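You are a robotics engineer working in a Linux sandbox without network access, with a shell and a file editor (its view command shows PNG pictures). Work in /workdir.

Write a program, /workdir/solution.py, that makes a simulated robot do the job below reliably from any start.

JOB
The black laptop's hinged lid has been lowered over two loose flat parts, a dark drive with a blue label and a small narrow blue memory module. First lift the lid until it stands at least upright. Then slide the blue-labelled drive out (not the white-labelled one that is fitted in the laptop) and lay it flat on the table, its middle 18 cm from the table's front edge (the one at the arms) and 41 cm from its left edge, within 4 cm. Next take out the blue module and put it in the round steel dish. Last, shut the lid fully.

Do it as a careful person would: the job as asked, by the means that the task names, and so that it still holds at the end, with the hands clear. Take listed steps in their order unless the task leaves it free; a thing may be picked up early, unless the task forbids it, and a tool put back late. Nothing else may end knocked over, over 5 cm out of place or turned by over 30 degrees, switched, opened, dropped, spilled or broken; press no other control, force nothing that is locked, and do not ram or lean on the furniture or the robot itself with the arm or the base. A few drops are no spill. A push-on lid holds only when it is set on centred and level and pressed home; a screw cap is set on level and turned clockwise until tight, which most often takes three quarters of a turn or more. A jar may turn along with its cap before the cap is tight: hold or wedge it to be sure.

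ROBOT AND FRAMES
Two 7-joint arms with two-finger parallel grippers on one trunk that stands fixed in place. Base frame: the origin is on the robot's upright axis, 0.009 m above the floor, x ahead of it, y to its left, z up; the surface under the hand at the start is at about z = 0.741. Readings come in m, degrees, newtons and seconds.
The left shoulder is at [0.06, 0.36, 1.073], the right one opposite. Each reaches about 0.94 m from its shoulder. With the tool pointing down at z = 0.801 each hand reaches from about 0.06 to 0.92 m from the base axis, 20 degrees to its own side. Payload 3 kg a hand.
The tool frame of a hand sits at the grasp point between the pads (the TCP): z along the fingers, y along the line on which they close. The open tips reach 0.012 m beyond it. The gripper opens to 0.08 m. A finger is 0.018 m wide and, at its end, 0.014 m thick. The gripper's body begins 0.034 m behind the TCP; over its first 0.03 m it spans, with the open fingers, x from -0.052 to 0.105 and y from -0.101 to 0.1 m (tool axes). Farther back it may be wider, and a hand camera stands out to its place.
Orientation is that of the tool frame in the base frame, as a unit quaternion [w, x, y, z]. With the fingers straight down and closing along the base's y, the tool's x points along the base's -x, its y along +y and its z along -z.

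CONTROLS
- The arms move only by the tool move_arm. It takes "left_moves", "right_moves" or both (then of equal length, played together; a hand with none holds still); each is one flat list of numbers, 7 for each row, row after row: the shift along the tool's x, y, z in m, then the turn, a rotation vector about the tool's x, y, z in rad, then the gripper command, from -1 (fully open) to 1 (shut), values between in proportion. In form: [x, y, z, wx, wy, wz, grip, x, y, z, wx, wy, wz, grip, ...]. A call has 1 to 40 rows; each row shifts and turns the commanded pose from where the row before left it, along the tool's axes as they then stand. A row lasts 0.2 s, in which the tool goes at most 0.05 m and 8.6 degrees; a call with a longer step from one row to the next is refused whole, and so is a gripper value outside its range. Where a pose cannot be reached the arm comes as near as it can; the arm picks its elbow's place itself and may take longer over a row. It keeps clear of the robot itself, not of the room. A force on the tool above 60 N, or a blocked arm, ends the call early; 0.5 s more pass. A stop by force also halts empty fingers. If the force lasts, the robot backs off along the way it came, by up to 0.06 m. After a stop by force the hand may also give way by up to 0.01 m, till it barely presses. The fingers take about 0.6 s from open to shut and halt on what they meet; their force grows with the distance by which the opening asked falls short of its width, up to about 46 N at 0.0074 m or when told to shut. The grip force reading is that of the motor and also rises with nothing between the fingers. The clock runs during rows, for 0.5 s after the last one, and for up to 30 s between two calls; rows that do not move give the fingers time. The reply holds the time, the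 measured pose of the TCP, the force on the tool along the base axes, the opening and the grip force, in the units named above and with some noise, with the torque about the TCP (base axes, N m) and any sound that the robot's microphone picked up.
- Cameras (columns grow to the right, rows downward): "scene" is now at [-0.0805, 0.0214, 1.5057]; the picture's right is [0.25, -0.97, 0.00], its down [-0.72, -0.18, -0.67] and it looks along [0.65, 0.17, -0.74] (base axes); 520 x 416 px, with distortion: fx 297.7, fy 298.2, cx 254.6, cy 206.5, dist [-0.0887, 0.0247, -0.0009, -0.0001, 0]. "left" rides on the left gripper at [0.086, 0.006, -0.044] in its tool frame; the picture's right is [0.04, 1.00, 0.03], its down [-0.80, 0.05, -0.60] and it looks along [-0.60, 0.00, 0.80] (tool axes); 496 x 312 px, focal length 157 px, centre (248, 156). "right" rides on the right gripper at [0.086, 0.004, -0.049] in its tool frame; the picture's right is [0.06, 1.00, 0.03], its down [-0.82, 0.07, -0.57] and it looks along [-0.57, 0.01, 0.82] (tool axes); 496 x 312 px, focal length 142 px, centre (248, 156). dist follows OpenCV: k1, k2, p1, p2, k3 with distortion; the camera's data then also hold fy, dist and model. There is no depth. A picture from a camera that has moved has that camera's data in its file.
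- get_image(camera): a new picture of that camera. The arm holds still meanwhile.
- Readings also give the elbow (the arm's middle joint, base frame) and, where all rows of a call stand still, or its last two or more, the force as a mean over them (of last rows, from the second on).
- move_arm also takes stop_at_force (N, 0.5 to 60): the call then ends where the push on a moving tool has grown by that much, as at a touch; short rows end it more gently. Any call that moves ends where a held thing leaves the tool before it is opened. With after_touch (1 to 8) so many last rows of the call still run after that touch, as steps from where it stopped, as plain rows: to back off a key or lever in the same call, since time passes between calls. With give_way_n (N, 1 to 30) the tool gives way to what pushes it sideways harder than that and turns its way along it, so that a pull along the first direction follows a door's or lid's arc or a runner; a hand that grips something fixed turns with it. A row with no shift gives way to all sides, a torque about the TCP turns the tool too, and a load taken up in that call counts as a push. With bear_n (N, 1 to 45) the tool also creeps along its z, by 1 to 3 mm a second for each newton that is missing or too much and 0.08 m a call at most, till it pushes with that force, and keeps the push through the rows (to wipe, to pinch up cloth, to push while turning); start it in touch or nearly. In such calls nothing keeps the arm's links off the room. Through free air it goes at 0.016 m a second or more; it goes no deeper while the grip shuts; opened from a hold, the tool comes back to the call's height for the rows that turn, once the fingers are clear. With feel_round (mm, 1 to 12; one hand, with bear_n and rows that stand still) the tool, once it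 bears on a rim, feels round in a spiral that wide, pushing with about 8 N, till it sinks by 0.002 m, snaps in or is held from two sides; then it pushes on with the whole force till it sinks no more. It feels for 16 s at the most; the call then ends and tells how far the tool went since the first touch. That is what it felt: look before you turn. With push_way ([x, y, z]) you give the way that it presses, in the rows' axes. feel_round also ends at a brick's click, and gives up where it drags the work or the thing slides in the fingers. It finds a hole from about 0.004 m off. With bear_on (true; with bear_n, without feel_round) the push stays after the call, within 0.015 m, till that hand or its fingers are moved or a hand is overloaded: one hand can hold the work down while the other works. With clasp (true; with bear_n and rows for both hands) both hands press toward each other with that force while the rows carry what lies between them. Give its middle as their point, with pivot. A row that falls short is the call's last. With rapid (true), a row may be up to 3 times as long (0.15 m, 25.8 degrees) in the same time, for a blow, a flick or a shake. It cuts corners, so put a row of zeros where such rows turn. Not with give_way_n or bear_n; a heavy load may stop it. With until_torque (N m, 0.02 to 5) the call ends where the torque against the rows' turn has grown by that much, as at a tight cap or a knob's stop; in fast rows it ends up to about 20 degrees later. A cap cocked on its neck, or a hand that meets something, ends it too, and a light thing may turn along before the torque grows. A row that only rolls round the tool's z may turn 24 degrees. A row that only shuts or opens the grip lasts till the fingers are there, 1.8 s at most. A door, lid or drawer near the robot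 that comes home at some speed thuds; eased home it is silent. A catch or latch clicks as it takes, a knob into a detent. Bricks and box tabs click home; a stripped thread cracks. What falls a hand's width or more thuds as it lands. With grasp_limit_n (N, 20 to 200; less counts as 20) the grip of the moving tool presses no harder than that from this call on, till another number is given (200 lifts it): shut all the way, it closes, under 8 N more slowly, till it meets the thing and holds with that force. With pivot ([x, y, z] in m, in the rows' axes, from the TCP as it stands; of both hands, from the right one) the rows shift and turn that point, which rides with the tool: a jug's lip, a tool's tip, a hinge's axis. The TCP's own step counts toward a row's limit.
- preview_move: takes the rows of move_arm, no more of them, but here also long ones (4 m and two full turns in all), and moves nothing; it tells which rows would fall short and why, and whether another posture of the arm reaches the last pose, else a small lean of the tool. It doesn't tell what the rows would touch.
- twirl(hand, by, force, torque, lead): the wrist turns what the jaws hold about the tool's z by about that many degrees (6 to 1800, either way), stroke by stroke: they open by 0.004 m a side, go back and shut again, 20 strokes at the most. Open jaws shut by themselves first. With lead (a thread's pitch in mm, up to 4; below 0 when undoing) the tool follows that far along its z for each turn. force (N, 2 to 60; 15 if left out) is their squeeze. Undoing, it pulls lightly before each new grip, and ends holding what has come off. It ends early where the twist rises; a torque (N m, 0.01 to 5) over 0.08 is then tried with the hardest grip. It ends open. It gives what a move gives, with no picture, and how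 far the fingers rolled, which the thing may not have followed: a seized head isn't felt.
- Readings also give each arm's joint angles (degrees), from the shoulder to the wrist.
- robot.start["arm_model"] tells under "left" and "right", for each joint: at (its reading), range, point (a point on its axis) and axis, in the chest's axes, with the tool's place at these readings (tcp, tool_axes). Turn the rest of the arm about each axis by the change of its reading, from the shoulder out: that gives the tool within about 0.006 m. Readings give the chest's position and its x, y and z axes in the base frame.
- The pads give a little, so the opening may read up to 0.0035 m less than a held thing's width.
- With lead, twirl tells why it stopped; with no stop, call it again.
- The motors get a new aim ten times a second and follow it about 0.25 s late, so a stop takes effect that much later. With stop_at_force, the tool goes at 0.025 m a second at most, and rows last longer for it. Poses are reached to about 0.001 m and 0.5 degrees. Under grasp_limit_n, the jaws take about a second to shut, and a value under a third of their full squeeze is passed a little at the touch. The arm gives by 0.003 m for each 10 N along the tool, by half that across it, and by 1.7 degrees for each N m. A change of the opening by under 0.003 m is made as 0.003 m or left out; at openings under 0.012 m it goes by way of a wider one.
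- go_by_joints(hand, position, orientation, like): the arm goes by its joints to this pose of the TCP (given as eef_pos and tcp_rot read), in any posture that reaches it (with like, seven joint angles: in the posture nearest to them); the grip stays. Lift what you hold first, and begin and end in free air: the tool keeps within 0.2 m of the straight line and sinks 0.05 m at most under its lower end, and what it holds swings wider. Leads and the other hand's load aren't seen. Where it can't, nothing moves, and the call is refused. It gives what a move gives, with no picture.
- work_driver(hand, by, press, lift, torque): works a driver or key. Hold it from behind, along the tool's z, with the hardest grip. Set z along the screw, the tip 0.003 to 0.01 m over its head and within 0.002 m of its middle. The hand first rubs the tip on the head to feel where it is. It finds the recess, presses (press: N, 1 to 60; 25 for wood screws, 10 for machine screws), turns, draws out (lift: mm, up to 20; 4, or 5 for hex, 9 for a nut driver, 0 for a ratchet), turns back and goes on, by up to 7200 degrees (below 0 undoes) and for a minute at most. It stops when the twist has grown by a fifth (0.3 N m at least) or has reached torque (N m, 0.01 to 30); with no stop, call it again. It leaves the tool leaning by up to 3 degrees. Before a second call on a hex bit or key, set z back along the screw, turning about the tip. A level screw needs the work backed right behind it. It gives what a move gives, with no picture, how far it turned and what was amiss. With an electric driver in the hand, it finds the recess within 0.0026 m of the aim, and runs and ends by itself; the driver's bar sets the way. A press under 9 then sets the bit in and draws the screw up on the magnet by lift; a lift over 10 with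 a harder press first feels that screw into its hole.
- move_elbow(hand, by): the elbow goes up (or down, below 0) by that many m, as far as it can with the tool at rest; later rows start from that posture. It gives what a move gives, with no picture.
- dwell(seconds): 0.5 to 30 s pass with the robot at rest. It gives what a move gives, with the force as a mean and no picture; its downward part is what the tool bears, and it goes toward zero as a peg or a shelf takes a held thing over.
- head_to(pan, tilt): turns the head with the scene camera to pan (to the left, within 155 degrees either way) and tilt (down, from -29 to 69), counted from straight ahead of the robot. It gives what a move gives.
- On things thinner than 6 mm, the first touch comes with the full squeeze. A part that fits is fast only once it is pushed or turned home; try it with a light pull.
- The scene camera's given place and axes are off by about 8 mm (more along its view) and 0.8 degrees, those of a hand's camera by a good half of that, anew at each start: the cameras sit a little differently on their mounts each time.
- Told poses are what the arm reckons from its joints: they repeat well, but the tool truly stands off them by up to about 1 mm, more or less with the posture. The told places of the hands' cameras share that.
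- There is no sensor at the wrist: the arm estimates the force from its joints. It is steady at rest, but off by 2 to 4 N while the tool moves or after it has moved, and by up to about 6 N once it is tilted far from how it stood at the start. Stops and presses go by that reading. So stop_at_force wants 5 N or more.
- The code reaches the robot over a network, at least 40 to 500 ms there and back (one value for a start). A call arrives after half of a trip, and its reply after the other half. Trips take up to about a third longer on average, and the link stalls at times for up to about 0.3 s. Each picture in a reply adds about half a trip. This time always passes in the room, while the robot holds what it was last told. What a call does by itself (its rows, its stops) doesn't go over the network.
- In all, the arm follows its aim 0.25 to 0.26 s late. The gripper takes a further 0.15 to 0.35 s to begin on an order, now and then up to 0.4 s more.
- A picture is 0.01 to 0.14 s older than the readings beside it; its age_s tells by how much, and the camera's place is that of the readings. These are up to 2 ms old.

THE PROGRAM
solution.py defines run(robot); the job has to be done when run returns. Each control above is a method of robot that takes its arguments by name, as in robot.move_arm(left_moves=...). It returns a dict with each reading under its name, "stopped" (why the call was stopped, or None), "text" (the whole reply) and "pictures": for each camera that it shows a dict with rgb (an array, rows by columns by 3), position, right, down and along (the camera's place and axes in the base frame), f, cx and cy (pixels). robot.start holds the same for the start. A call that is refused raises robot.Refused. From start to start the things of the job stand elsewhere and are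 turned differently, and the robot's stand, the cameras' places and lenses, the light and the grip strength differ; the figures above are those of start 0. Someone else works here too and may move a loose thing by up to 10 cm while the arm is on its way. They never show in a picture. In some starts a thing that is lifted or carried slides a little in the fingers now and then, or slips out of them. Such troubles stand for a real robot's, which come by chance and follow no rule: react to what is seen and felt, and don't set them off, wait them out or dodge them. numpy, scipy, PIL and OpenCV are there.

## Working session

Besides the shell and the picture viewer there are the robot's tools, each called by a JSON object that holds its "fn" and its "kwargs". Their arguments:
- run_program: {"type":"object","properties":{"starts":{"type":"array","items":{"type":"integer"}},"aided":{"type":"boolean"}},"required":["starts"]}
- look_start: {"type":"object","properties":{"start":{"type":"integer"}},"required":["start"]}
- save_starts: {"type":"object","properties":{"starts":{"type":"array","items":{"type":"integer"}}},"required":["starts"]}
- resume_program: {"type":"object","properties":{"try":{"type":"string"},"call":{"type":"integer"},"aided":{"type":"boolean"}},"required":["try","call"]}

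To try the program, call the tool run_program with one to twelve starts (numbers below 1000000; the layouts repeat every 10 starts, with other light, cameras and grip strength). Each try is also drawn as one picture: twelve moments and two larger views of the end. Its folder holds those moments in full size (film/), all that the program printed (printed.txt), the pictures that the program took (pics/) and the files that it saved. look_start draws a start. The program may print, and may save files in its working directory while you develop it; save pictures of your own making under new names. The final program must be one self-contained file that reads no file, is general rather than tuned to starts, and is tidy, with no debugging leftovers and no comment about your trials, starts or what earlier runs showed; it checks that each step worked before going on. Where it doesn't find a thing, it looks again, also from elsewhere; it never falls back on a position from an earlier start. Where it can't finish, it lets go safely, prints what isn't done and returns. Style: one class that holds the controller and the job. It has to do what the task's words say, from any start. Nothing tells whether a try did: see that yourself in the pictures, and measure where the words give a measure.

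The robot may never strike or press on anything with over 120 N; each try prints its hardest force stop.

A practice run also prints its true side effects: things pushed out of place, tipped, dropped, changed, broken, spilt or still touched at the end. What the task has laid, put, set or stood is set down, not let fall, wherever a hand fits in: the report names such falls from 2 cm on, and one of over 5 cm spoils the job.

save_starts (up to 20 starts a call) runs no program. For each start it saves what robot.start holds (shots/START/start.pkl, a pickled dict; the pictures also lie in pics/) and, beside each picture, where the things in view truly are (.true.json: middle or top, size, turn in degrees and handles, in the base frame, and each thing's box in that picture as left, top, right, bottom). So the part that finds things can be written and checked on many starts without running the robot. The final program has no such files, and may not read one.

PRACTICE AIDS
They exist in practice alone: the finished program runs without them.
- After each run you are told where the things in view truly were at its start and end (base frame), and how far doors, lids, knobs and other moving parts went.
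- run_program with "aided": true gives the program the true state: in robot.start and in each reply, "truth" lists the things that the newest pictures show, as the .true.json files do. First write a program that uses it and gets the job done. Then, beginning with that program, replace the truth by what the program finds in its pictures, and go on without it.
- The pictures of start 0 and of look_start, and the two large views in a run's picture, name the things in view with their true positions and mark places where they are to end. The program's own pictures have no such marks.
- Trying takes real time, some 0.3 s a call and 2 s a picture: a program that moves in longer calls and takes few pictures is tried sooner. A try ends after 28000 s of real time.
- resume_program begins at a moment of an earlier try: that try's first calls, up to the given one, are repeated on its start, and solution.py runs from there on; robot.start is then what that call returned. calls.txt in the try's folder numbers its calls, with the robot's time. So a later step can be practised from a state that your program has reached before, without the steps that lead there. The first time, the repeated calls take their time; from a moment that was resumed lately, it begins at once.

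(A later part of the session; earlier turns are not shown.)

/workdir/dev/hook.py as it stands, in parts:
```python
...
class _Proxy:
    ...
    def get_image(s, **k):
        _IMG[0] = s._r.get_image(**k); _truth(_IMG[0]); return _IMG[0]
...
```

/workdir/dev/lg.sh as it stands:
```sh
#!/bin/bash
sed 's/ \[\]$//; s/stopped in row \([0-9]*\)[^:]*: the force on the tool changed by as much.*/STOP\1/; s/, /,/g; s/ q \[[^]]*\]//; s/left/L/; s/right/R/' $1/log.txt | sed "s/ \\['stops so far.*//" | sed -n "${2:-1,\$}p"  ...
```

{"fn": "run_program", "kwargs": {"starts": [100,101,102,103,104,105,106,107,108,109], "aided": false}}

```text
start 100: the program ran to its end; ended at 290 s after 155 calls; force stops 0; side effects: none; picture: runs/029_start100/film.png
truly, at the start (base frame, m): laptop screen lid middle [0.736, 0.161, 0.787], turned to 15.0 degrees (shut 0.0, open 130.0); solid state drive middle [0.745, 0.078, 0.755], turned 166.0 degrees; table front strip top [0.43, -0.286, 0.741], turned -83.0 degrees; steel screw dish middle [0.31, 0.231, 0.752], turned -64.0 degrees; clear purple screwdriver middle [0.658, 0.37, 0.746], turned 61.0 degrees; left laptop speaker middle [0.633, 0.168, 0.748], turned -58.0 degrees; tweezer leaf middle [0.63, -0.122, 0.746], turned to -0.0 degrees (shut 0.0, open 3.0); steel tweezers middle [0.633, -0.118, 0.742], turned 52.0 degrees; green socket board middle [0.694, 0.295, 0.75], turned -58.0 degrees
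truly, at the end (base frame, m): laptop screen lid middle [0.732, 0.16, 0.762], turned to -0.0 degrees (shut 0.0, open 130.0); solid state drive middle [0.45, 0.018, 0.744], turned -89.0 degrees; table front strip top [0.43, -0.286, 0.741], turned -83.0 degrees; blue memory module middle [0.319, 0.228, 0.746], turned 163.0 degrees; steel screw dish middle [0.311, 0.231, 0.752], turned -64.0 degrees; clear purple screwdriver middle [0.658, 0.37, 0.746], turned 61.0 degrees; old laptop keyboard middle [0.675, -0.446, 0.744], turned -29.0 degrees; laptop top case middle [0.677, -0.439, 0.745], turned -29.0 degrees; keyboard ribbon fold middle [0.703, -0.369, 0.757], turned to -1.6 degrees (shut 0.0, open 80.0); keyboard ribbon end middle [0.708, -0.355, 0.763], turned to -0.0 degrees (shut 0.0, open 80.0); silver foil tape middle [0.709, -0.428, 0.747], turned to -0.0 degrees (shut 0.0, open 150.0)
truly, parts that move: laptop screen lid turns from 0 (shut) to 130 (open) degrees: 15 at the start, -0 to 100.3 on the way, -0 at the end; tweezer leaf turns from 0 (shut) to 3 (open) degrees: -0 at the start, -0 to -0 on the way, -0 at the end; keyboard ribbon fold turns from 0 (shut) to 80 (open) degrees: -1.6 at the start, -1.6 to -1.6 on the way, -1.6 at the end; keyboard ribbon end turns from 0 (shut) to 80 (open) degrees: -0 at the start, -0 to -0 on the way, -0 at the end; silver foil tape turns from 0 (shut) to 150 (open) degrees: -0 at the start, -0 to -0 on the way, -0 at the end
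Done: the drive lies on the table, the module is in the dish and the lid is shut.

start 101: the program ran to its end; ended at 379 s after 190 calls; force stops 0; side effects: none; picture: runs/029_start101/film.png
truly, at the start (base frame, m): laptop screen lid middle [0.732, 0.068, 0.794], turned to 15.0 degrees (shut 0.0, open 130.0); solid state drive middle [0.727, -0.006, 0.763], turned -36.0 degrees; table front strip top [0.428, -0.358, 0.749], turned -85.0 degrees; steel screw dish middle [0.326, 0.219, 0.76], turned -105.0 degrees; tweezer leaf middle [0.664, -0.202, 0.754], turned to -0.0 degrees (shut 0.0, open 3.0); steel tweezers middle [0.667, -0.198, 0.749], turned 52.0 degrees; yellow-capped precision screwdriver middle [0.743, -0.227, 0.754], turned 12.0 degrees; long black and orange screwdriver middle [0.812, -0.121, 0.757], turned 7.0 degrees; thick black screwdriver middle [0.81, -0.139, 0.758], turned 11.0 degrees; slim pink screwdriver middle [0.774, -0.175, 0.752], turned -170.0 degrees; right laptop speaker middle [0.672, -0.023, 0.755], turned -67.0 degrees; keyboard ribbon end middle [0.741, -0.464, 0.77], turned to -0.0 degrees (shut 0.0, open 80.0); keyboard ribbon fold middle [0.729, -0.473, 0.765], turned to -1.6 degrees (shut 0.0, open 80.0); hard drive middle [0.742, -0.02, 0.755], turned -67.0 degrees; clear purple screwdriver middle [0.606, 0.228, 0.754], turned 16.0 degrees; laptop top case middle [0.669, -0.518, 0.753], turned -62.0 degrees
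truly, at the end (base frame, m): laptop screen lid middle [0.729, 0.068, 0.769], turned to -0.0 degrees (shut 0.0, open 130.0); solid state drive middle [0.461, -0.054, 0.752], turned -87.0 degrees; table front strip top [0.428, -0.358, 0.749], turned -85.0 degrees; blue memory module middle [0.321, 0.222, 0.754], turned -30.0 degrees; steel screw dish middle [0.327, 0.219, 0.76], turned -105.0 degrees; clear purple screwdriver middle [0.606, 0.228, 0.754], turned 16.0 degrees; old laptop keyboard middle [0.664, -0.522, 0.752], turned -62.0 degrees; laptop top case middle [0.669, -0.518, 0.753], turned -62.0 degrees
truly, parts that move: laptop screen lid turns from 0 (shut) to 130 (open) degrees: 15 at the start, -0 to 101.1 on the way, -0 at the end; tweezer leaf turns from 0 (shut) to 3 (open) degrees: -0 at the start, -0 to -0 on the way, -0 at the end; keyboard ribbon end turns from 0 (shut) to 80 (open) degrees: -0 at the start, -0 to -0 on the way, -0 at the end; keyboard ribbon fold turns from 0 (shut) to 80 (open) degrees: -1.6 at the start, -1.6 to -1.6 on the way, -1.6 at the end; silver foil tape turns from 0 (shut) to 150 (open) degrees: -0 at the start, -0 to -0 on the way, -0 at the end; keyboard ribbon root turns from 0 (shut) to 80 (open) degrees: -1.8 at the start, -1.8 to -1.8 on the way, -1.8 at the end
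Done: the drive lies on the table, the module is in the dish and the lid is shut.

start 102: the program ran to its end; ended at 297 s after 166 calls; force stops 0; side effects: none; picture: runs/029_start102/film.png
truly, at the start (base frame, m): laptop screen lid middle [0.789, -0.01, 0.795], turned to 15.0 degrees (shut 0.0, open 130.0); solid state drive middle [0.769, -0.082, 0.762], turned 87.0 degrees; table front strip top [0.388, -0.373, 0.749], turned -97.0 degrees; steel screw dish middle [0.501, 0.231, 0.76], turned -104.0 degrees
truly, at the end (base frame, m): laptop screen lid middle [0.785, -0.006, 0.77], turned to -0.0 degrees (shut 0.0, open 130.0); solid state drive middle [0.478, -0.082, 0.753], turned 89.0 degrees; table front strip top [0.388, -0.373, 0.749], turned -97.0 degrees; blue memory module middle [0.5, 0.233, 0.754], turned 129.0 degrees; steel screw dish middle [0.501, 0.231, 0.76], turned -104.0 degrees; tweezer leaf middle [0.622, -0.33, 0.754], turned to -0.0 degrees (shut 0.0, open 3.0); steel tweezers middle [0.623, -0.325, 0.75], turned 81.0 degrees; old laptop keyboard middle [0.573, -0.588, 0.752], turned -94.0 degrees; laptop top case middle [0.58, -0.588, 0.753], turned -94.0 degrees; silver foil tape middle [0.604, -0.612, 0.755], turned to -0.0 degrees (shut 0.0, open 150.0); keyboard ribbon root middle [0.644, -0.583, 0.761], turned to -1.8 degrees (shut 0.0, open 80.0); keyboard ribbon fold middle [0.655, -0.582, 0.765], turned to -1.6 degrees (shut 0.0, open 80.0); keyboard ribbon end middle [0.67, -0.581, 0.771], turned to -0.0 degrees (shut 0.0, open 80.0)
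truly, parts that move: laptop screen lid turns from 0 (shut) to 130 (open) degrees: 15 at the start, -0 to 100.4 on the way, -0 at the end; tweezer leaf turns from 0 (shut) to 3 (open) degrees: -0 at the start, -0 to -0 on the way, -0 at the end; silver foil tape turns from 0 (shut) to 150 (open) degrees: -0 at the start, -0 to -0 on the way, -0 at the end; keyboard ribbon fold turns from 0 (shut) to 80 (open) degrees: -1.6 at the start, -1.6 to -1.6 on the way, -1.6 at the end; keyboard ribbon end turns from 0 (shut) to 80 (open) degrees: -0 at the start, -0 to -0 on the way, -0 at the end; keyboard ribbon root turns from 0 (shut) to 80 (open) degrees: -1.8 at the start, -1.8 to -1.8 on the way, -1.8 at the end
Done: the drive lies on the table, the module is in the dish and the lid is shut.

start 103: the program ran to its end; ended at 299 s after 157 calls; force stops 0; side effects: none; picture: runs/029_start103/film.png
truly, at the start (base frame, m): laptop screen lid middle [0.778, 0.003, 0.794], turned to 15.0 degrees (shut 0.0, open 130.0); solid state drive middle [0.714, -0.069, 0.762], turned 38.0 degrees; table front strip top [0.4, -0.374, 0.748], turned -93.0 degrees; steel screw dish middle [0.456, 0.103, 0.759], turned -63.0 degrees; clear purple screwdriver middle [0.68, 0.202, 0.753], turned 19.0 degrees; left laptop speaker middle [0.714, 0.084, 0.755], turned -106.0 degrees; tweezer leaf middle [0.626, -0.222, 0.753], turned to -0.0 degrees (shut 0.0, open 3.0); yellow-capped precision screwdriver middle [0.72, -0.291, 0.753], turned 27.0 degrees
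truly, at the end (base frame, m): laptop screen lid middle [0.775, 0.003, 0.769], turned to -0.0 degrees (shut 0.0, open 130.0); solid state drive middle [0.47, -0.076, 0.751], turned -75.0 degrees; table front strip top [0.4, -0.374, 0.748], turned -93.0 degrees; blue memory module middle [0.454, 0.103, 0.753], turned -177.0 degrees; steel screw dish middle [0.456, 0.103, 0.759], turned -63.0 degrees; old laptop keyboard middle [0.609, -0.575, 0.751], turned -147.0 degrees; tweezer leaf middle [0.626, -0.222, 0.753], turned to -0.0 degrees (shut 0.0, open 3.0); steel tweezers middle [0.626, -0.217, 0.749], turned 88.0 degrees; laptop top case middle [0.613, -0.581, 0.752], turned -147.0 degrees; silver foil tape middle [0.609, -0.614, 0.754], turned to -0.0 degrees (shut 0.0, open 150.0); clear purple screwdriver middle [0.68, 0.202, 0.753], turned 19.0 degrees; yellow-capped precision screwdriver middle [0.72, -0.291, 0.753], turned 27.0 degrees
truly, parts that move: laptop screen lid turns from 0 (shut) to 130 (open) degrees: 15 at the start, -0 to 102.1 on the way, -0 at the end; tweezer leaf turns from 0 (shut) to 3 (open) degrees: -0 at the start, -0 to -0 on the way, -0 at the end; silver foil tape turns from 0 (shut) to 150 (open) degrees: -0 at the start, -0 to -0 on the way, -0 at the end
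Done: the drive lies on the table, the module is in the dish and the lid is shut.

start 104: the program ran to its end; ended at 326 s after 158 calls; force stops 0; side effects: none; picture: runs/029_start104/film.png
truly, at the start (base frame, m): laptop screen lid middle [0.739, -0.011, 0.794], turned to 15.0 degrees (shut 0.0, open 130.0); solid state drive middle [0.715, -0.096, 0.762], turned 65.0 degrees; table front strip top [0.396, -0.412, 0.748], turned -91.0 degrees; steel screw dish middle [0.459, 0.146, 0.76], turned -21.0 degrees; tweezer leaf middle [0.646, -0.28, 0.753], turned to -0.0 degrees (shut 0.0, open 3.0); steel tweezers middle [0.649, -0.276, 0.749], turned 46.0 degrees; right laptop speaker middle [0.661, -0.087, 0.755], turned -79.0 degrees; long black and orange screwdriver middle [0.801, -0.214, 0.756], turned 2.0 degrees; hard drive middle [0.729, -0.1, 0.755], turned -79.0 degrees; yellow-capped precision screwdriver middle [0.699, -0.328, 0.754], turned 37.0 degrees; thick black screwdriver middle [0.797, -0.231, 0.758], turned 5.0 degrees; clear purple screwdriver middle [0.656, 0.215, 0.754], turned 12.0 degrees; slim pink screwdriver middle [0.779, -0.262, 0.752], turned -177.0 degrees; green socket board middle [0.748, 0.128, 0.758], turned -79.0 degrees; memory module middle [0.688, 0.02, 0.756], turned -79.0 degrees; left laptop speaker middle [0.646, 0.032, 0.755], turned -79.0 degrees
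truly, at the end (base frame, m): laptop screen lid middle [0.735, -0.01, 0.769], turned to -0.0 degrees (shut 0.0, open 130.0); solid state drive middle [0.455, -0.116, 0.752], turned 90.0 degrees; table front strip top [0.396, -0.412, 0.748], turned -91.0 degrees; blue memory module middle [0.458, 0.147, 0.754], turned 137.0 degrees; steel screw dish middle [0.459, 0.146, 0.76], turned -21.0 degrees; tweezer leaf middle [0.646, -0.28, 0.753], turned to -0.0 degrees (shut 0.0, open 3.0); steel tweezers middle [0.649, -0.276, 0.749], turned 46.0 degrees; old laptop keyboard middle [0.615, -0.597, 0.752], turned -81.0 degrees; clear purple screwdriver middle [0.656, 0.215, 0.754], turned 12.0 degrees; yellow-capped precision screwdriver middle [0.699, -0.328, 0.754], turned 37.0 degrees; laptop top case middle [0.622, -0.595, 0.753], turned -81.0 degrees; keyboard ribbon fold middle [0.693, -0.573, 0.765], turned to -1.6 degrees (shut 0.0, open 80.0)
truly, parts that move: laptop screen lid turns from 0 (shut) to 130 (open) degrees: 15 at the start, -0 to 100.8 on the way, -0 at the end; tweezer leaf turns from 0 (shut) to 3 (open) degrees: -0 at the start, -0 to -0 on the way, -0 at the end; keyboard ribbon fold turns from 0 (shut) to 80 (open) degrees: -1.6 at the start, -1.6 to -1.6 on the way, -1.6 at the end; silver foil tape turns from 0 (shut) to 150 (open) degrees: -0 at the start, -0 to -0 on the way, -0 at the end; keyboard ribbon end turns from 0 (shut) to 80 (open) degrees: -0 at the start, -0 to -0 on the way, -0 at the end
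Done: the drive lies on the table, the module is in the dish and the lid is shut.

start 105: the program ran to its end; ended at 301 s after 154 calls; force stops 0; side effects: none; picture: runs/029_start105/film.png
truly, at the start (base frame, m): laptop screen lid middle [0.757, 0.078, 0.797], turned to 15.0 degrees (shut 0.0, open 130.0); solid state drive middle [0.746, -0.006, 0.766], turned -105.0 degrees; table front strip top [0.395, -0.325, 0.752], turned -90.0 degrees; steel screw dish middle [0.435, 0.113, 0.763], turned 167.0 degrees; tweezer leaf middle [0.645, -0.176, 0.757], turned to -0.0 degrees (shut 0.0, open 3.0); steel tweezers middle [0.649, -0.172, 0.752], turned 47.0 degrees; right laptop speaker middle [0.695, -0.012, 0.758], turned -68.0 degrees; yellow-capped precision screwdriver middle [0.724, -0.23, 0.757], turned 35.0 degrees; long black and orange screwdriver middle [0.799, -0.124, 0.76], turned 2.0 degrees; thick black screwdriver middle [0.795, -0.141, 0.761], turned 6.0 degrees; hard drive middle [0.765, -0.011, 0.758], turned -68.0 degrees; slim pink screwdriver middle [0.756, -0.173, 0.755], turned -176.0 degrees; left laptop speaker middle [0.656, 0.102, 0.758], turned -68.0 degrees; memory module middle [0.7, 0.098, 0.759], turned -68.0 degrees
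truly, at the end (base frame, m): laptop screen lid middle [0.752, 0.077, 0.772], turned to -0.0 degrees (shut 0.0, open 130.0); solid state drive middle [0.454, -0.023, 0.755], turned -97.0 degrees; table front strip top [0.395, -0.325, 0.752], turned -90.0 degrees; blue memory module middle [0.433, 0.113, 0.757], turned -9.0 degrees; steel screw dish middle [0.435, 0.113, 0.763], turned 167.0 degrees; old laptop keyboard middle [0.604, -0.522, 0.755], turned -81.0 degrees; clear purple screwdriver middle [0.661, 0.292, 0.757], turned -19.0 degrees; laptop top case middle [0.61, -0.52, 0.756], turned -81.0 degrees; silver foil tape middle [0.639, -0.538, 0.758], turned to -0.0 degrees (shut 0.0, open 150.0); keyboard ribbon fold middle [0.682, -0.498, 0.768], turned to -1.6 degrees (shut 0.0, open 80.0); keyboard ribbon end middle [0.696, -0.493, 0.773], turned to -0.0 degrees (shut 0.0, open 80.0)
truly, parts that move: laptop screen lid turns from 0 (shut) to 130 (open) degrees: 15 at the start, -0 to 101.2 on the way, -0 at the end; tweezer leaf turns from 0 (shut) to 3 (open) degrees: -0 at the start, -0 to -0 on the way, -0 at the end; silver foil tape turns from 0 (shut) to 150 (open) degrees: -0 at the start, -0 to -0 on the way, -0 at the end; keyboard ribbon fold turns from 0 (shut) to 80 (open) degrees: -1.6 at the start, -1.6 to -1.6 on the way, -1.6 at the end; keyboard ribbon end turns from 0 (shut) to 80 (open) degrees: -0 at the start, -0 to -0 on the way, -0 at the end; keyboard ribbon root turns from 0 (shut) to 80 (open) degrees: -1.8 at the start, -1.8 to -1.8 on the way, -1.8 at the end
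Done: the drive lies on the table, the module is in the dish and the lid is shut.

start 106: the program ran to its end; ended at 405 s after 199 calls; force stops 0; side effects: none; picture: runs/029_start106/film.png
truly, at the start (base frame, m): laptop screen lid middle [0.778, 0.025, 0.801], turned to 15.0 degrees (shut 0.0, open 130.0); solid state drive middle [0.773, -0.072, 0.769], turned 144.0 degrees; table front strip top [0.444, -0.391, 0.756], turned -87.0 degrees; steel screw dish middle [0.402, 0.092, 0.767], turned 103.0 degrees; clear purple screwdriver middle [0.631, 0.199, 0.761], turned 34.0 degrees; tweezer leaf middle [0.705, -0.238, 0.761], turned to -0.0 degrees (shut 0.0, open 3.0); steel tweezers middle [0.705, -0.233, 0.756], turned 91.0 degrees; left laptop speaker middle [0.679, 0.054, 0.762], turned -71.0 degrees; right laptop speaker middle [0.712, -0.061, 0.762], turned -71.0 degrees
truly, at the end (base frame, m): laptop screen lid middle [0.773, 0.025, 0.776], turned to -0.0 degrees (shut 0.0, open 130.0); solid state drive middle [0.487, -0.088, 0.759], turned 51.0 degrees; table front strip top [0.444, -0.391, 0.756], turned -87.0 degrees; blue memory module middle [0.401, 0.09, 0.761], turned -13.0 degrees; steel screw dish middle [0.402, 0.091, 0.767], turned 103.0 degrees; clear purple screwdriver middle [0.631, 0.199, 0.761], turned 34.0 degrees; old laptop keyboard middle [0.681, -0.566, 0.759], turned -122.0 degrees
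truly, parts that move: laptop screen lid turns from 0 (shut) to 130 (open) degrees: 15 at the start, -0 to 100.7 on the way, -0 at the end; tweezer leaf turns from 0 (shut) to 3 (open) degrees: -0 at the start, -0 to -0 on the way, -0 at the end
Done: the drive lies on the table, the module is in the dish and the lid is shut.

start 107: the program ran to its end; ended at 309 s after 178 calls; force stops 0; side effects: none; picture: runs/029_start107/film.png
truly, at the start (base frame, m): laptop screen lid middle [0.785, 0.051, 0.795], turned to 15.0 degrees (shut 0.0, open 130.0); solid state drive middle [0.761, -0.022, 0.762], turned -167.0 degrees; table front strip top [0.434, -0.339, 0.749], turned -90.0 degrees; steel screw dish middle [0.486, 0.148, 0.76], turned 171.0 degrees; tweezer leaf middle [0.643, -0.182, 0.754], turned to -0.0 degrees (shut 0.0, open 3.0); steel tweezers middle [0.647, -0.178, 0.75], turned 44.0 degrees; right laptop speaker middle [0.693, -0.007, 0.756], turned -91.0 degrees; long black and orange screwdriver middle [0.838, -0.138, 0.757], turned 2.0 degrees; thick black screwdriver middle [0.833, -0.156, 0.759], turned 6.0 degrees; hard drive middle [0.758, -0.033, 0.755], turned -91.0 degrees; yellow-capped precision screwdriver middle [0.804, -0.219, 0.754], turned 1.0 degrees; slim pink screwdriver middle [0.794, -0.188, 0.753], turned -176.0 degrees; opened laptop middle [0.781, 0.051, 0.756], turned -91.0 degrees; memory module middle [0.74, 0.092, 0.756], turned -91.0 degrees
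truly, at the end (base frame, m): laptop screen lid middle [0.778, 0.053, 0.77], turned to -0.0 degrees (shut 0.0, open 130.0); solid state drive middle [0.493, -0.04, 0.752], turned 95.0 degrees; table front strip top [0.434, -0.339, 0.749], turned -90.0 degrees; blue memory module middle [0.486, 0.147, 0.754], turned -7.0 degrees; steel screw dish middle [0.486, 0.148, 0.76], turned 171.0 degrees; old laptop keyboard middle [0.647, -0.521, 0.752], turned -66.0 degrees; clear purple screwdriver middle [0.675, 0.286, 0.754], turned 12.0 degrees; laptop top case middle [0.653, -0.518, 0.753], turned -66.0 degrees; keyboard ribbon fold middle [0.716, -0.478, 0.765], turned to -1.6 degrees (shut 0.0, open 80.0); keyboard ribbon end middle [0.729, -0.47, 0.771], turned to -0.0 degrees (shut 0.0, open 80.0)
truly, parts that move: laptop screen lid turns from 0 (shut) to 130 (open) degrees: 15 at the start, -0 to 101.1 on the way, -0 at the end; tweezer leaf turns from 0 (shut) to 3 (open) degrees: -0 at the start, -0 to -0 on the way, -0 at the end; silver foil tape turns from 0 (shut) to 150 (open) degrees: -0 at the start, -0 to -0 on the way, -0 at the end; keyboard ribbon fold turns from 0 (shut) to 80 (open) degrees: -1.6 at the start, -1.6 to -1.6 on the way, -1.6 at the end; keyboard ribbon end turns from 0 (shut) to 80 (open) degrees: -0 at the start, -0 to -0 on the way, -0 at the end
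Done: the drive lies on the table, the module is in the dish and the lid is shut.

start 108: the program ran to its end; ended at 308 s after 158 calls; force stops 0; side effects: none; picture: runs/029_start108/film.png
truly, at the start (base frame, m): laptop screen lid middle [0.772, 0.025, 0.792], turned to 15.0 degrees (shut 0.0, open 130.0); solid state drive middle [0.728, -0.052, 0.76], turned -77.0 degrees; table front strip top [0.444, -0.38, 0.746], turned -88.0 degrees; steel screw dish middle [0.466, 0.23, 0.758], turned 151.0 degrees; clear purple screwdriver middle [0.658, 0.225, 0.751], turned 6.0 degrees
truly, at the end (base frame, m): laptop screen lid middle [0.767, 0.027, 0.767], turned to -0.0 degrees (shut 0.0, open 130.0); solid state drive middle [0.491, -0.078, 0.75], turned -80.0 degrees; table front strip top [0.444, -0.38, 0.746], turned -88.0 degrees; blue memory module middle [0.464, 0.231, 0.752], turned 140.0 degrees; steel screw dish middle [0.466, 0.229, 0.758], turned 151.0 degrees; old laptop keyboard middle [0.652, -0.553, 0.749], turned -115.0 degrees; clear purple screwdriver middle [0.658, 0.225, 0.751], turned 6.0 degrees; laptop top case middle [0.659, -0.555, 0.751], turned -115.0 degrees
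truly, parts that move: laptop screen lid turns from 0 (shut) to 130 (open) degrees: 15 at the start, -0 to 101.1 on the way, -0 at the end; tweezer leaf turns from 0 (shut) to 3 (open) degrees: -0 at the start, -0 to -0 on the way, -0 at the end
Done: the drive lies on the table, the module is in the dish and the lid is shut.

start 109: the program ran to its end; ended at 305 s after 155 calls; force stops 0; side effects: none; picture: runs/029_start109/film.png
truly, at the start (base frame, m): laptop screen lid middle [0.799, -0.05, 0.788], turned to 15.0 degrees (shut 0.0, open 130.0); solid state drive middle [0.774, -0.126, 0.757], turned -129.0 degrees; table front strip top [0.403, -0.416, 0.743], turned -97.0 degrees; steel screw dish middle [0.502, 0.139, 0.754], turned 114.0 degrees; clear purple screwdriver middle [0.67, 0.14, 0.748], turned 37.0 degrees; tweezer leaf middle [0.665, -0.311, 0.748], turned to -0.0 degrees (shut 0.0, open 3.0); steel tweezers middle [0.669, -0.308, 0.743], turned 40.0 degrees
truly, at the end (base frame, m): laptop screen lid middle [0.795, -0.049, 0.763], turned to -0.0 degrees (shut 0.0, open 130.0); solid state drive middle [0.49, -0.124, 0.746], turned -96.0 degrees; table front strip top [0.403, -0.416, 0.743], turned -97.0 degrees; blue memory module middle [0.499, 0.141, 0.748], turned 135.0 degrees; steel screw dish middle [0.502, 0.139, 0.754], turned 114.0 degrees; tweezer leaf middle [0.665, -0.311, 0.748], turned to -0.0 degrees (shut 0.0, open 3.0); keyboard ribbon end middle [0.667, -0.552, 0.764], turned to -0.0 degrees (shut 0.0, open 80.0); keyboard ribbon fold middle [0.656, -0.563, 0.759], turned to -1.6 degrees (shut 0.0, open 80.0); old laptop keyboard middle [0.599, -0.621, 0.746], turned -53.0 degrees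; laptop top case middle [0.604, -0.616, 0.747], turned -53.0 degrees; silver foil tape middle [0.637, -0.618, 0.749], turned to -0.0 degrees (shut 0.0, open 150.0)
truly, parts that move: laptop screen lid turns from 0 (shut) to 130 (open) degrees: 15 at the start, -0 to 102.3 on the way, -0 at the end; tweezer leaf turns from 0 (shut) to 3 (open) degrees: -0 at the start, -0 to -0 on the way, -0 at the end; keyboard ribbon end turns from 0 (shut) to 80 (open) degrees: -0 at the start, -0 to -0 on the way, -0 at the end; keyboard ribbon fold turns from 0 (shut) to 80 (open) degrees: -1.6 at the start, -1.6 to -1.6 on the way, -1.6 at the end; silver foil tape turns from 0 (shut) to 150 (open) degrees: -0 at the start, -0 to -0 on the way, -0 at the end
Done: the drive lies on the table, the module is in the dish and the lid is shut.
```

```bash
cd /workdir && ls runs/029_start101 runs/029_start101/film | head -40; sed -n '60,66p' runs/029_start101/calls.txt | cut -c1-300; for r in runs/029_*; do echo "$r pics $(ls $r/pics/*.png | wc -l) left-tool $(grep -c 'left the tool' $r/calls.txt) thud $(grep -c thud $r/calls.txt)"; done
```

```text
runs/029_start101:
calls.txt
film
film.png
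pics
printed.txt
solution.py

runs/029_start101/film:
00_0s.png
01_17s.png
02_38s.png
03_65s.png
04_88s.png
05_115s.png
06_137s.png
07_173s.png
08_214s.png
09_271s.png
10_317s.png
11_379s.png
60 127.5 s move_arm
61 129.6 s move_arm
62 131.0 s move_arm
63 132.2 s move_arm
64 133.8 s move_arm
65 134.1 s get_image
66 135.7 s move_arm
runs/029_start100 pics 27 left-tool 0 thud 0
runs/029_start101 pics 32 left-tool 0 thud 0
runs/029_start102 pics 27 left-tool 0 thud 0
runs/029_start103 pics 27 left-tool 0 thud 0
runs/029_start104 pics 28 left-tool 0 thud 0
runs/029_start105 pics 27 left-tool 0 thud 0
runs/029_start106 pics 33 left-tool 0 thud 0
runs/029_start107 pics 29 left-tool 0 thud 0
runs/029_start108 pics 27 left-tool 0 thud 0
runs/029_start109 pics 27 left-tool 0 thud 0
```

View /workdir/runs/029_start106/film.png

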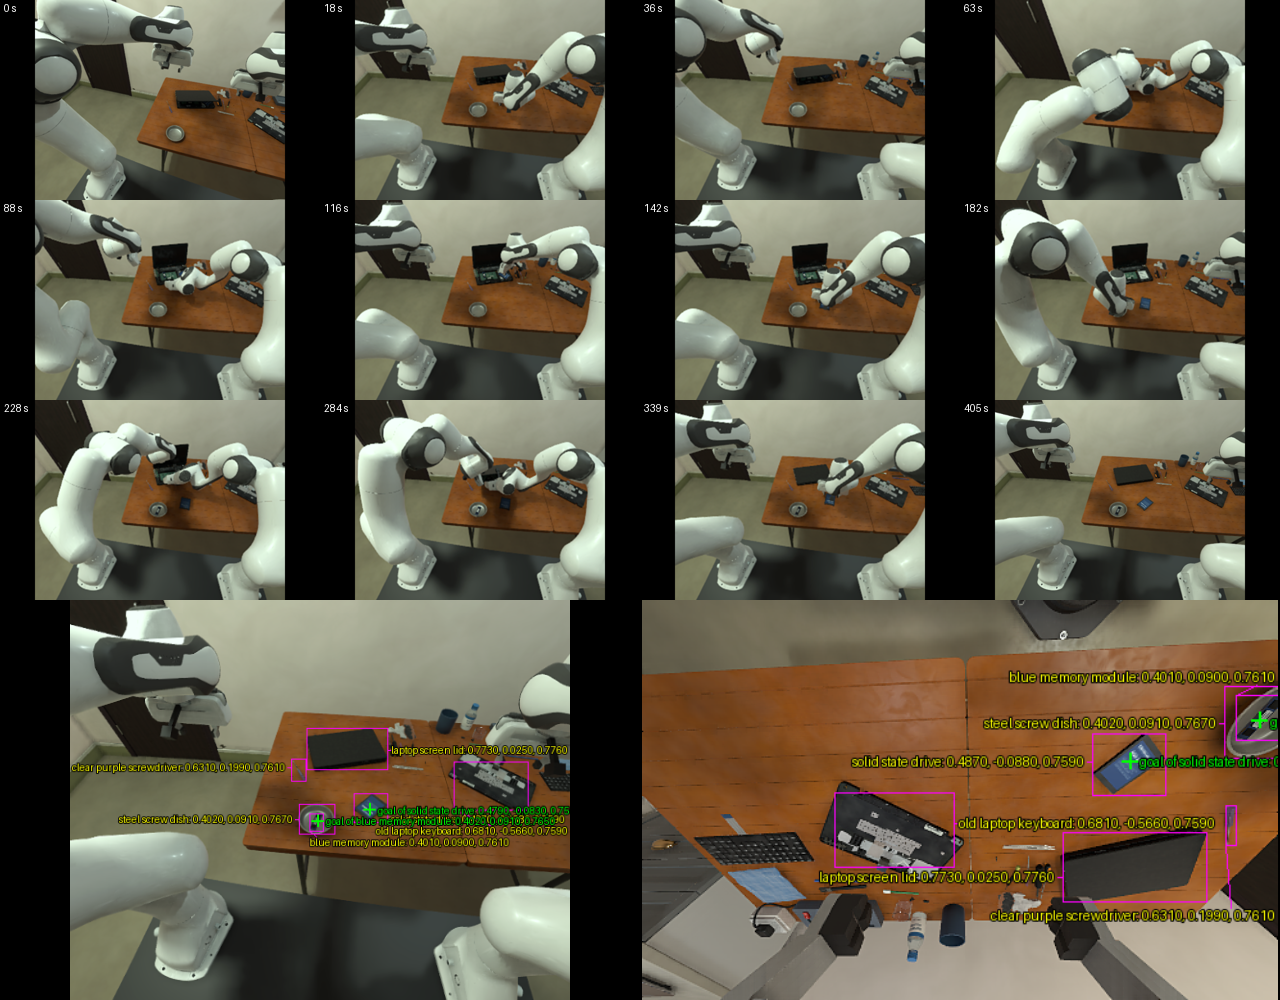

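```bash
cd /workdir && cmp solution.py dev/main.py && cmp solution.py runs/029_start101/solution.py && echo same; cat > dev/mo.py <<'EOF'
import sys,glob,cv2,numpy as np,os
out,first=sys.argv[1],int(sys.argv[2]); R=[]
for r in sys.argv[3:]:
    T=[]
    for f in sorted(glob.glob(r+'/pics/*.png'))[first:]:
        im=cv2.resize(cv2.imread(f),(248,156),interpolation=cv2.INTER_AREA)
        im=(255*(im/255.)**0.75).astype('uint8')
        cv2.putText(im,r[-3:]+' '+os.path.basename(f)[:-4],(2,12),0,0.42,(0,255,255),1); T.append(im)
    while len(T)%7: T.append(0*T[0])
    R+=[np.hstack(T[i:i+7]) for i in range(0,len(T),7)]
cv2.imwrite(out,np.vstack(R))
EOF
python dev/mo.py dev/m1.png 9 runs/029_start101 runs/029_start106; python dev/mo.py dev/m2.png 3 runs/029_start104 runs/029_start107
```

```text
same
```

View /workdir/dev/m1.png

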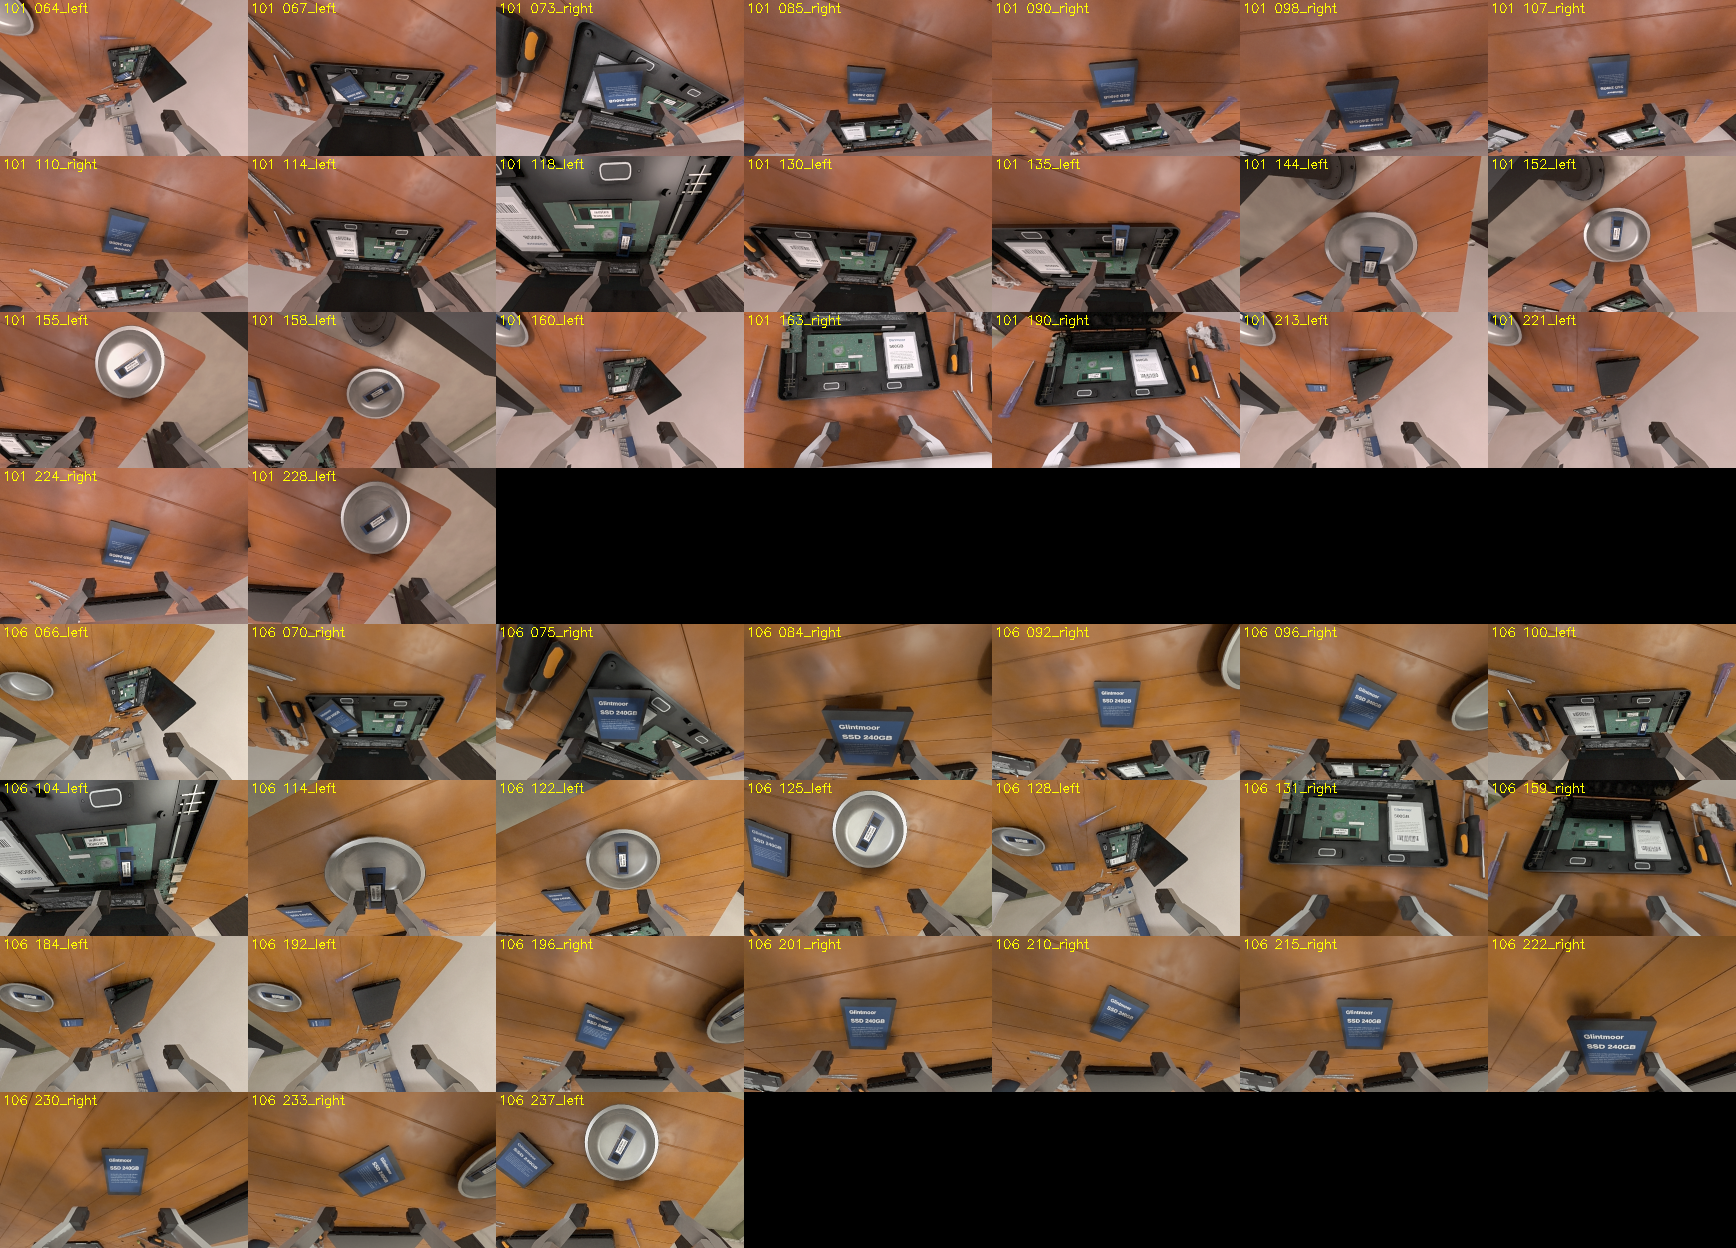

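View /workdir/dev/m2.png

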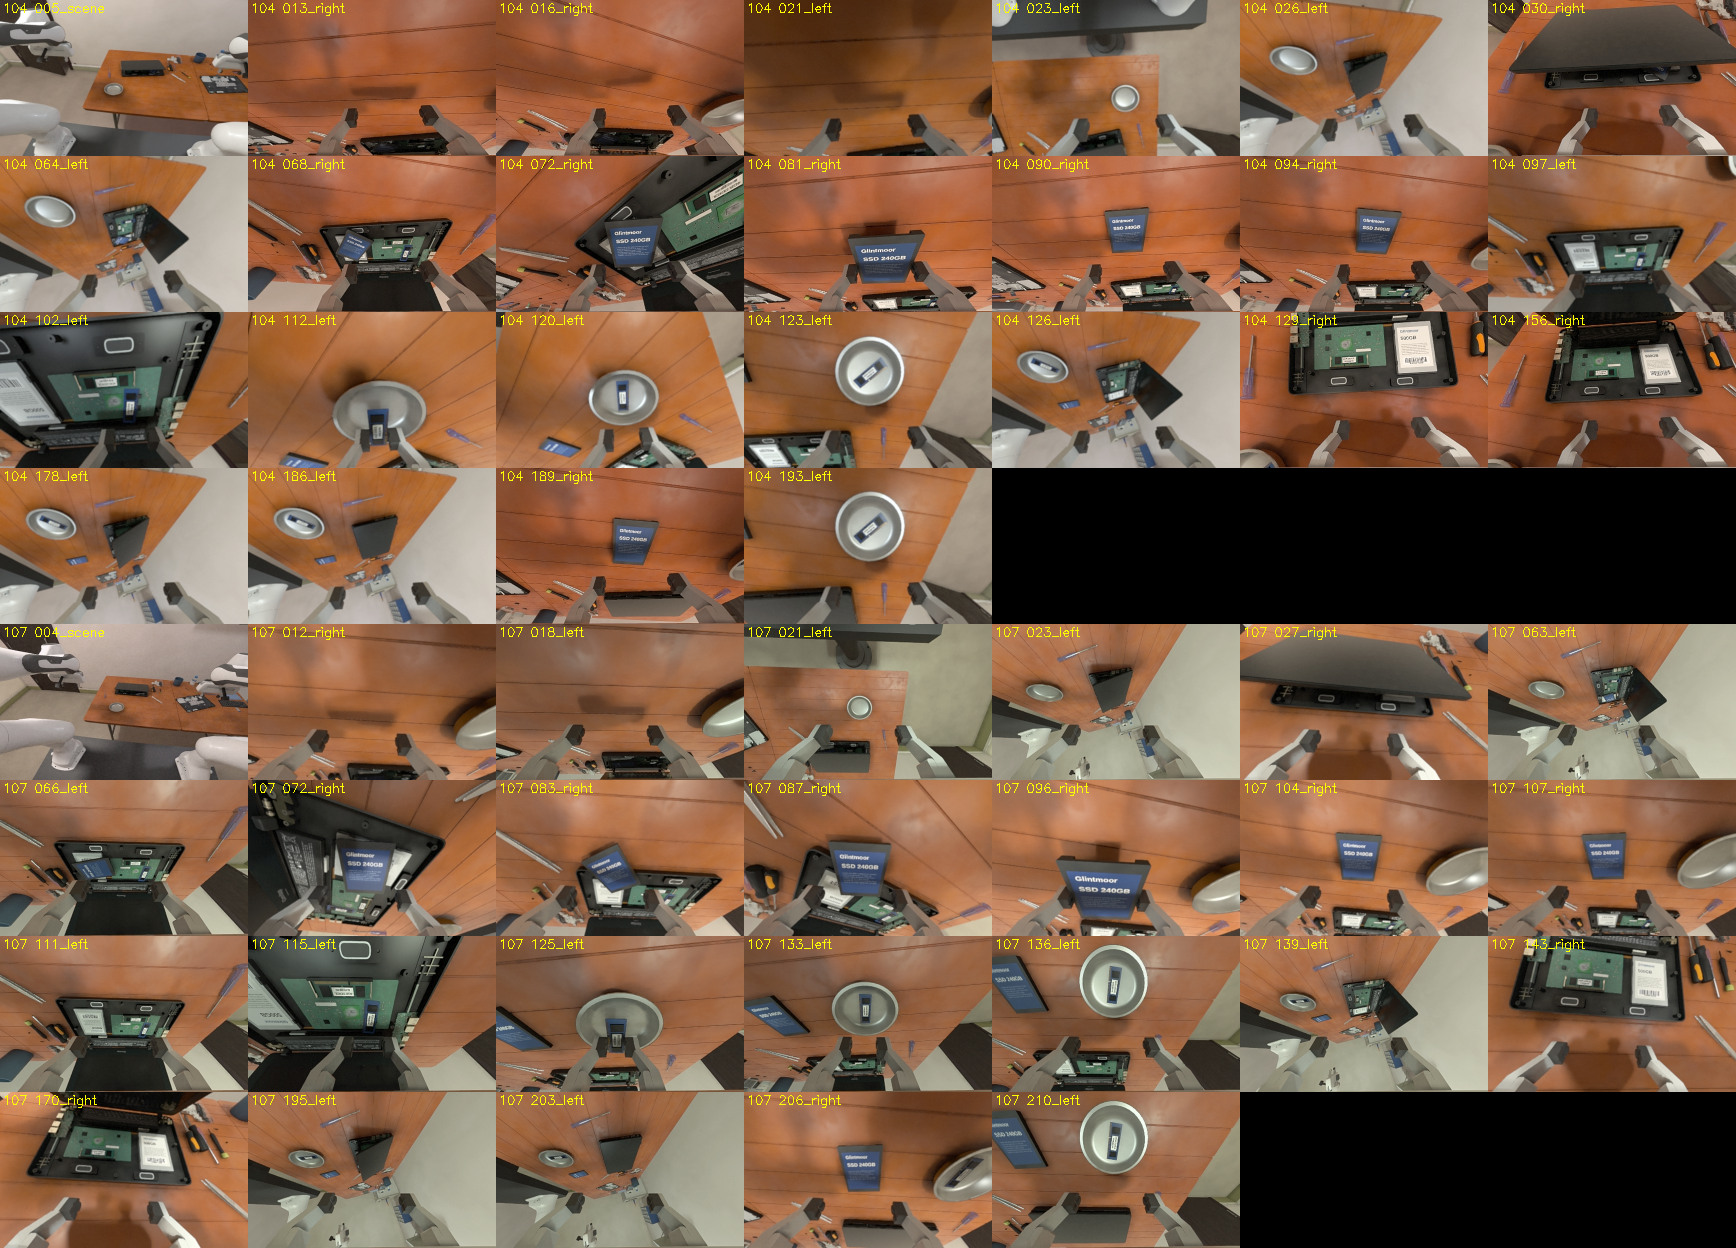

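```bash
cd /workdir && cp dev/main.py dev/main_v5.py && cat dev/main.py dev/hook.py > solution.py
```

```text
(no output)
```

{"fn": "run_program", "kwargs": {"starts": [106], "aided": true}}

```text
start 106: the program ran to its end; ended at 383 s after 190 calls; force stops 0; side effects: none; picture: runs/030_start106/film.png
truly, at the start (base frame, m): laptop screen lid middle [0.778, 0.025, 0.801], turned to 15.0 degrees (shut 0.0, open 130.0); solid state drive middle [0.773, -0.072, 0.769], turned 144.0 degrees; table front strip top [0.444, -0.391, 0.756], turned -87.0 degrees; steel screw dish middle [0.402, 0.092, 0.767], turned 103.0 degrees; clear purple screwdriver middle [0.631, 0.199, 0.761], turned 34.0 degrees; tweezer leaf middle [0.705, -0.238, 0.761], turned to -0.0 degrees (shut 0.0, open 3.0); steel tweezers middle [0.705, -0.233, 0.756], turned 91.0 degrees; left laptop speaker middle [0.679, 0.054, 0.762], turned -71.0 degrees; right laptop speaker middle [0.712, -0.061, 0.762], turned -71.0 degrees
truly, at the end (base frame, m): laptop screen lid middle [0.772, 0.026, 0.776], turned to -0.0 degrees (shut 0.0, open 130.0); solid state drive middle [0.485, -0.087, 0.759], turned 83.0 degrees; table front strip top [0.444, -0.391, 0.756], turned -87.0 degrees; blue memory module middle [0.401, 0.091, 0.761], turned -12.0 degrees; steel screw dish middle [0.402, 0.091, 0.767], turned 103.0 degrees; clear purple screwdriver middle [0.631, 0.199, 0.761], turned 34.0 degrees; old laptop keyboard middle [0.681, -0.566, 0.759], turned -122.0 degrees
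truly, parts that move: laptop screen lid turns from 0 (shut) to 130 (open) degrees: 15 at the start, -0 to 100.8 on the way, -0 at the end; tweezer leaf turns from 0 (shut) to 3 (open) degrees: -0 at the start, -0 to -0 on the way, -0 at the end
Done: the drive lies on the table, the module is in the dish and the lid is shut.
```

```bash
cd /workdir && cp dev/main.py solution.py; r=$(ls -d runs/*_start106 | tail -1); python dev/sm.py $r; n=$(grep -n "^inspect" $r/log.txt | tail -1 | cut -d: -f1); dev/lg.sh $r "$n,\$" 190 | grep -v truedish
```

```text
106: Il16 CTrue(p5 [-0.7, -4.0, -0.5, 0.8] 0.62) pin11.3 sw1N sw3N Il101 pkr12.5 SLIP pkr12.2 SLIP pkr-0.3 ok pkl8.7 ok Il101 pin4.6 sw4N pin11.0 sw7N Il21 shut12.5 Il1
inspect p25 L [ 0.8642  0.0579 19.8069  1.4377] err [ 0.2 -1.1 -0.1  1.4] share 0.9
 t369.9 l p[0.4191 0.3984 1.0869] tip319.6 F[0.7,-0.9,-0.7] w0.0799  
 t373.1 r p[ 0.4861 -0.0871  0.8351] tip67.8 F[1.2,0.0,2.1] w0.0799  
see p26 drive (array([ 0.4857,-0.0869, 0.7623]),173.5) [[0.485,-0.087,0.759],83.0,0] dish [0.4039 0.0919]
 t376.9 r p[ 0.4207 -0.4     1.0859] tip318.6 F[0.2,1.1,-0.2] w0.0799  
 t379.9 l p[0.4553 0.1111 0.8559] tip88.6 F[1.4,0.4,-0.4] w0.0799  
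see p27 module (array([0.4022,0.0928,0.7613]),166.4) [[0.401,0.091,0.761],-12.0,0] dish [0.4036 0.092 ]
 t383.3 l p[0.4194 0.4    1.0847] tip317.4 F[0.1,1.0,-1.0] w0.0799  
```

```bash
cd /workdir && sed -n '152,182p' runs/029_start106/calls.txt; cat > solution.py <<'EOF'
def run(robot):
    s = robot.start
    print({k: s[k] for k in ("time", "right_eef_pos", "right_grip_width", "right_ft_force", "stopped")})
    print([l for l in s["text"].split("\n") if not l.startswith(("left", "right", "chest", "truth"))])
    r = robot.get_image(camera="right")
    print([(t["name"], t.get("centre"), t.get("yaw")) for t in r.get("truth", []) if "drive" in t["name"]])
EOF
```

```text
152 316.2 s move_arm
153 319.5 s move_arm
154 321.0 s move_arm
155 322.8 s move_arm
156 326.2 s move_arm
157 326.5 s get_image
158 331.0 s move_arm
159 334.0 s move_arm
160 335.1 s move_arm
161 335.4 s get_image
162 337.4 s move_arm
163 337.7 s preview_move
164 338.9 s move_arm
165 339.3 s get_image
166 341.0 s move_arm
167 346.8 s move_arm
168 348.4 s move_arm
169 350.4 s move_arm
170 352.0 s move_arm
171 353.5 s move_arm
172 354.7 s move_arm
173 356.7 s move_arm
174 357.0 s get_image
175 359.0 s move_arm
176 359.4 s preview_move
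177 360.6 s move_arm
178 360.9 s get_image
179 362.7 s move_arm
180 368.6 s move_arm
181 370.2 s move_arm
182 372.2 s move_arm
```

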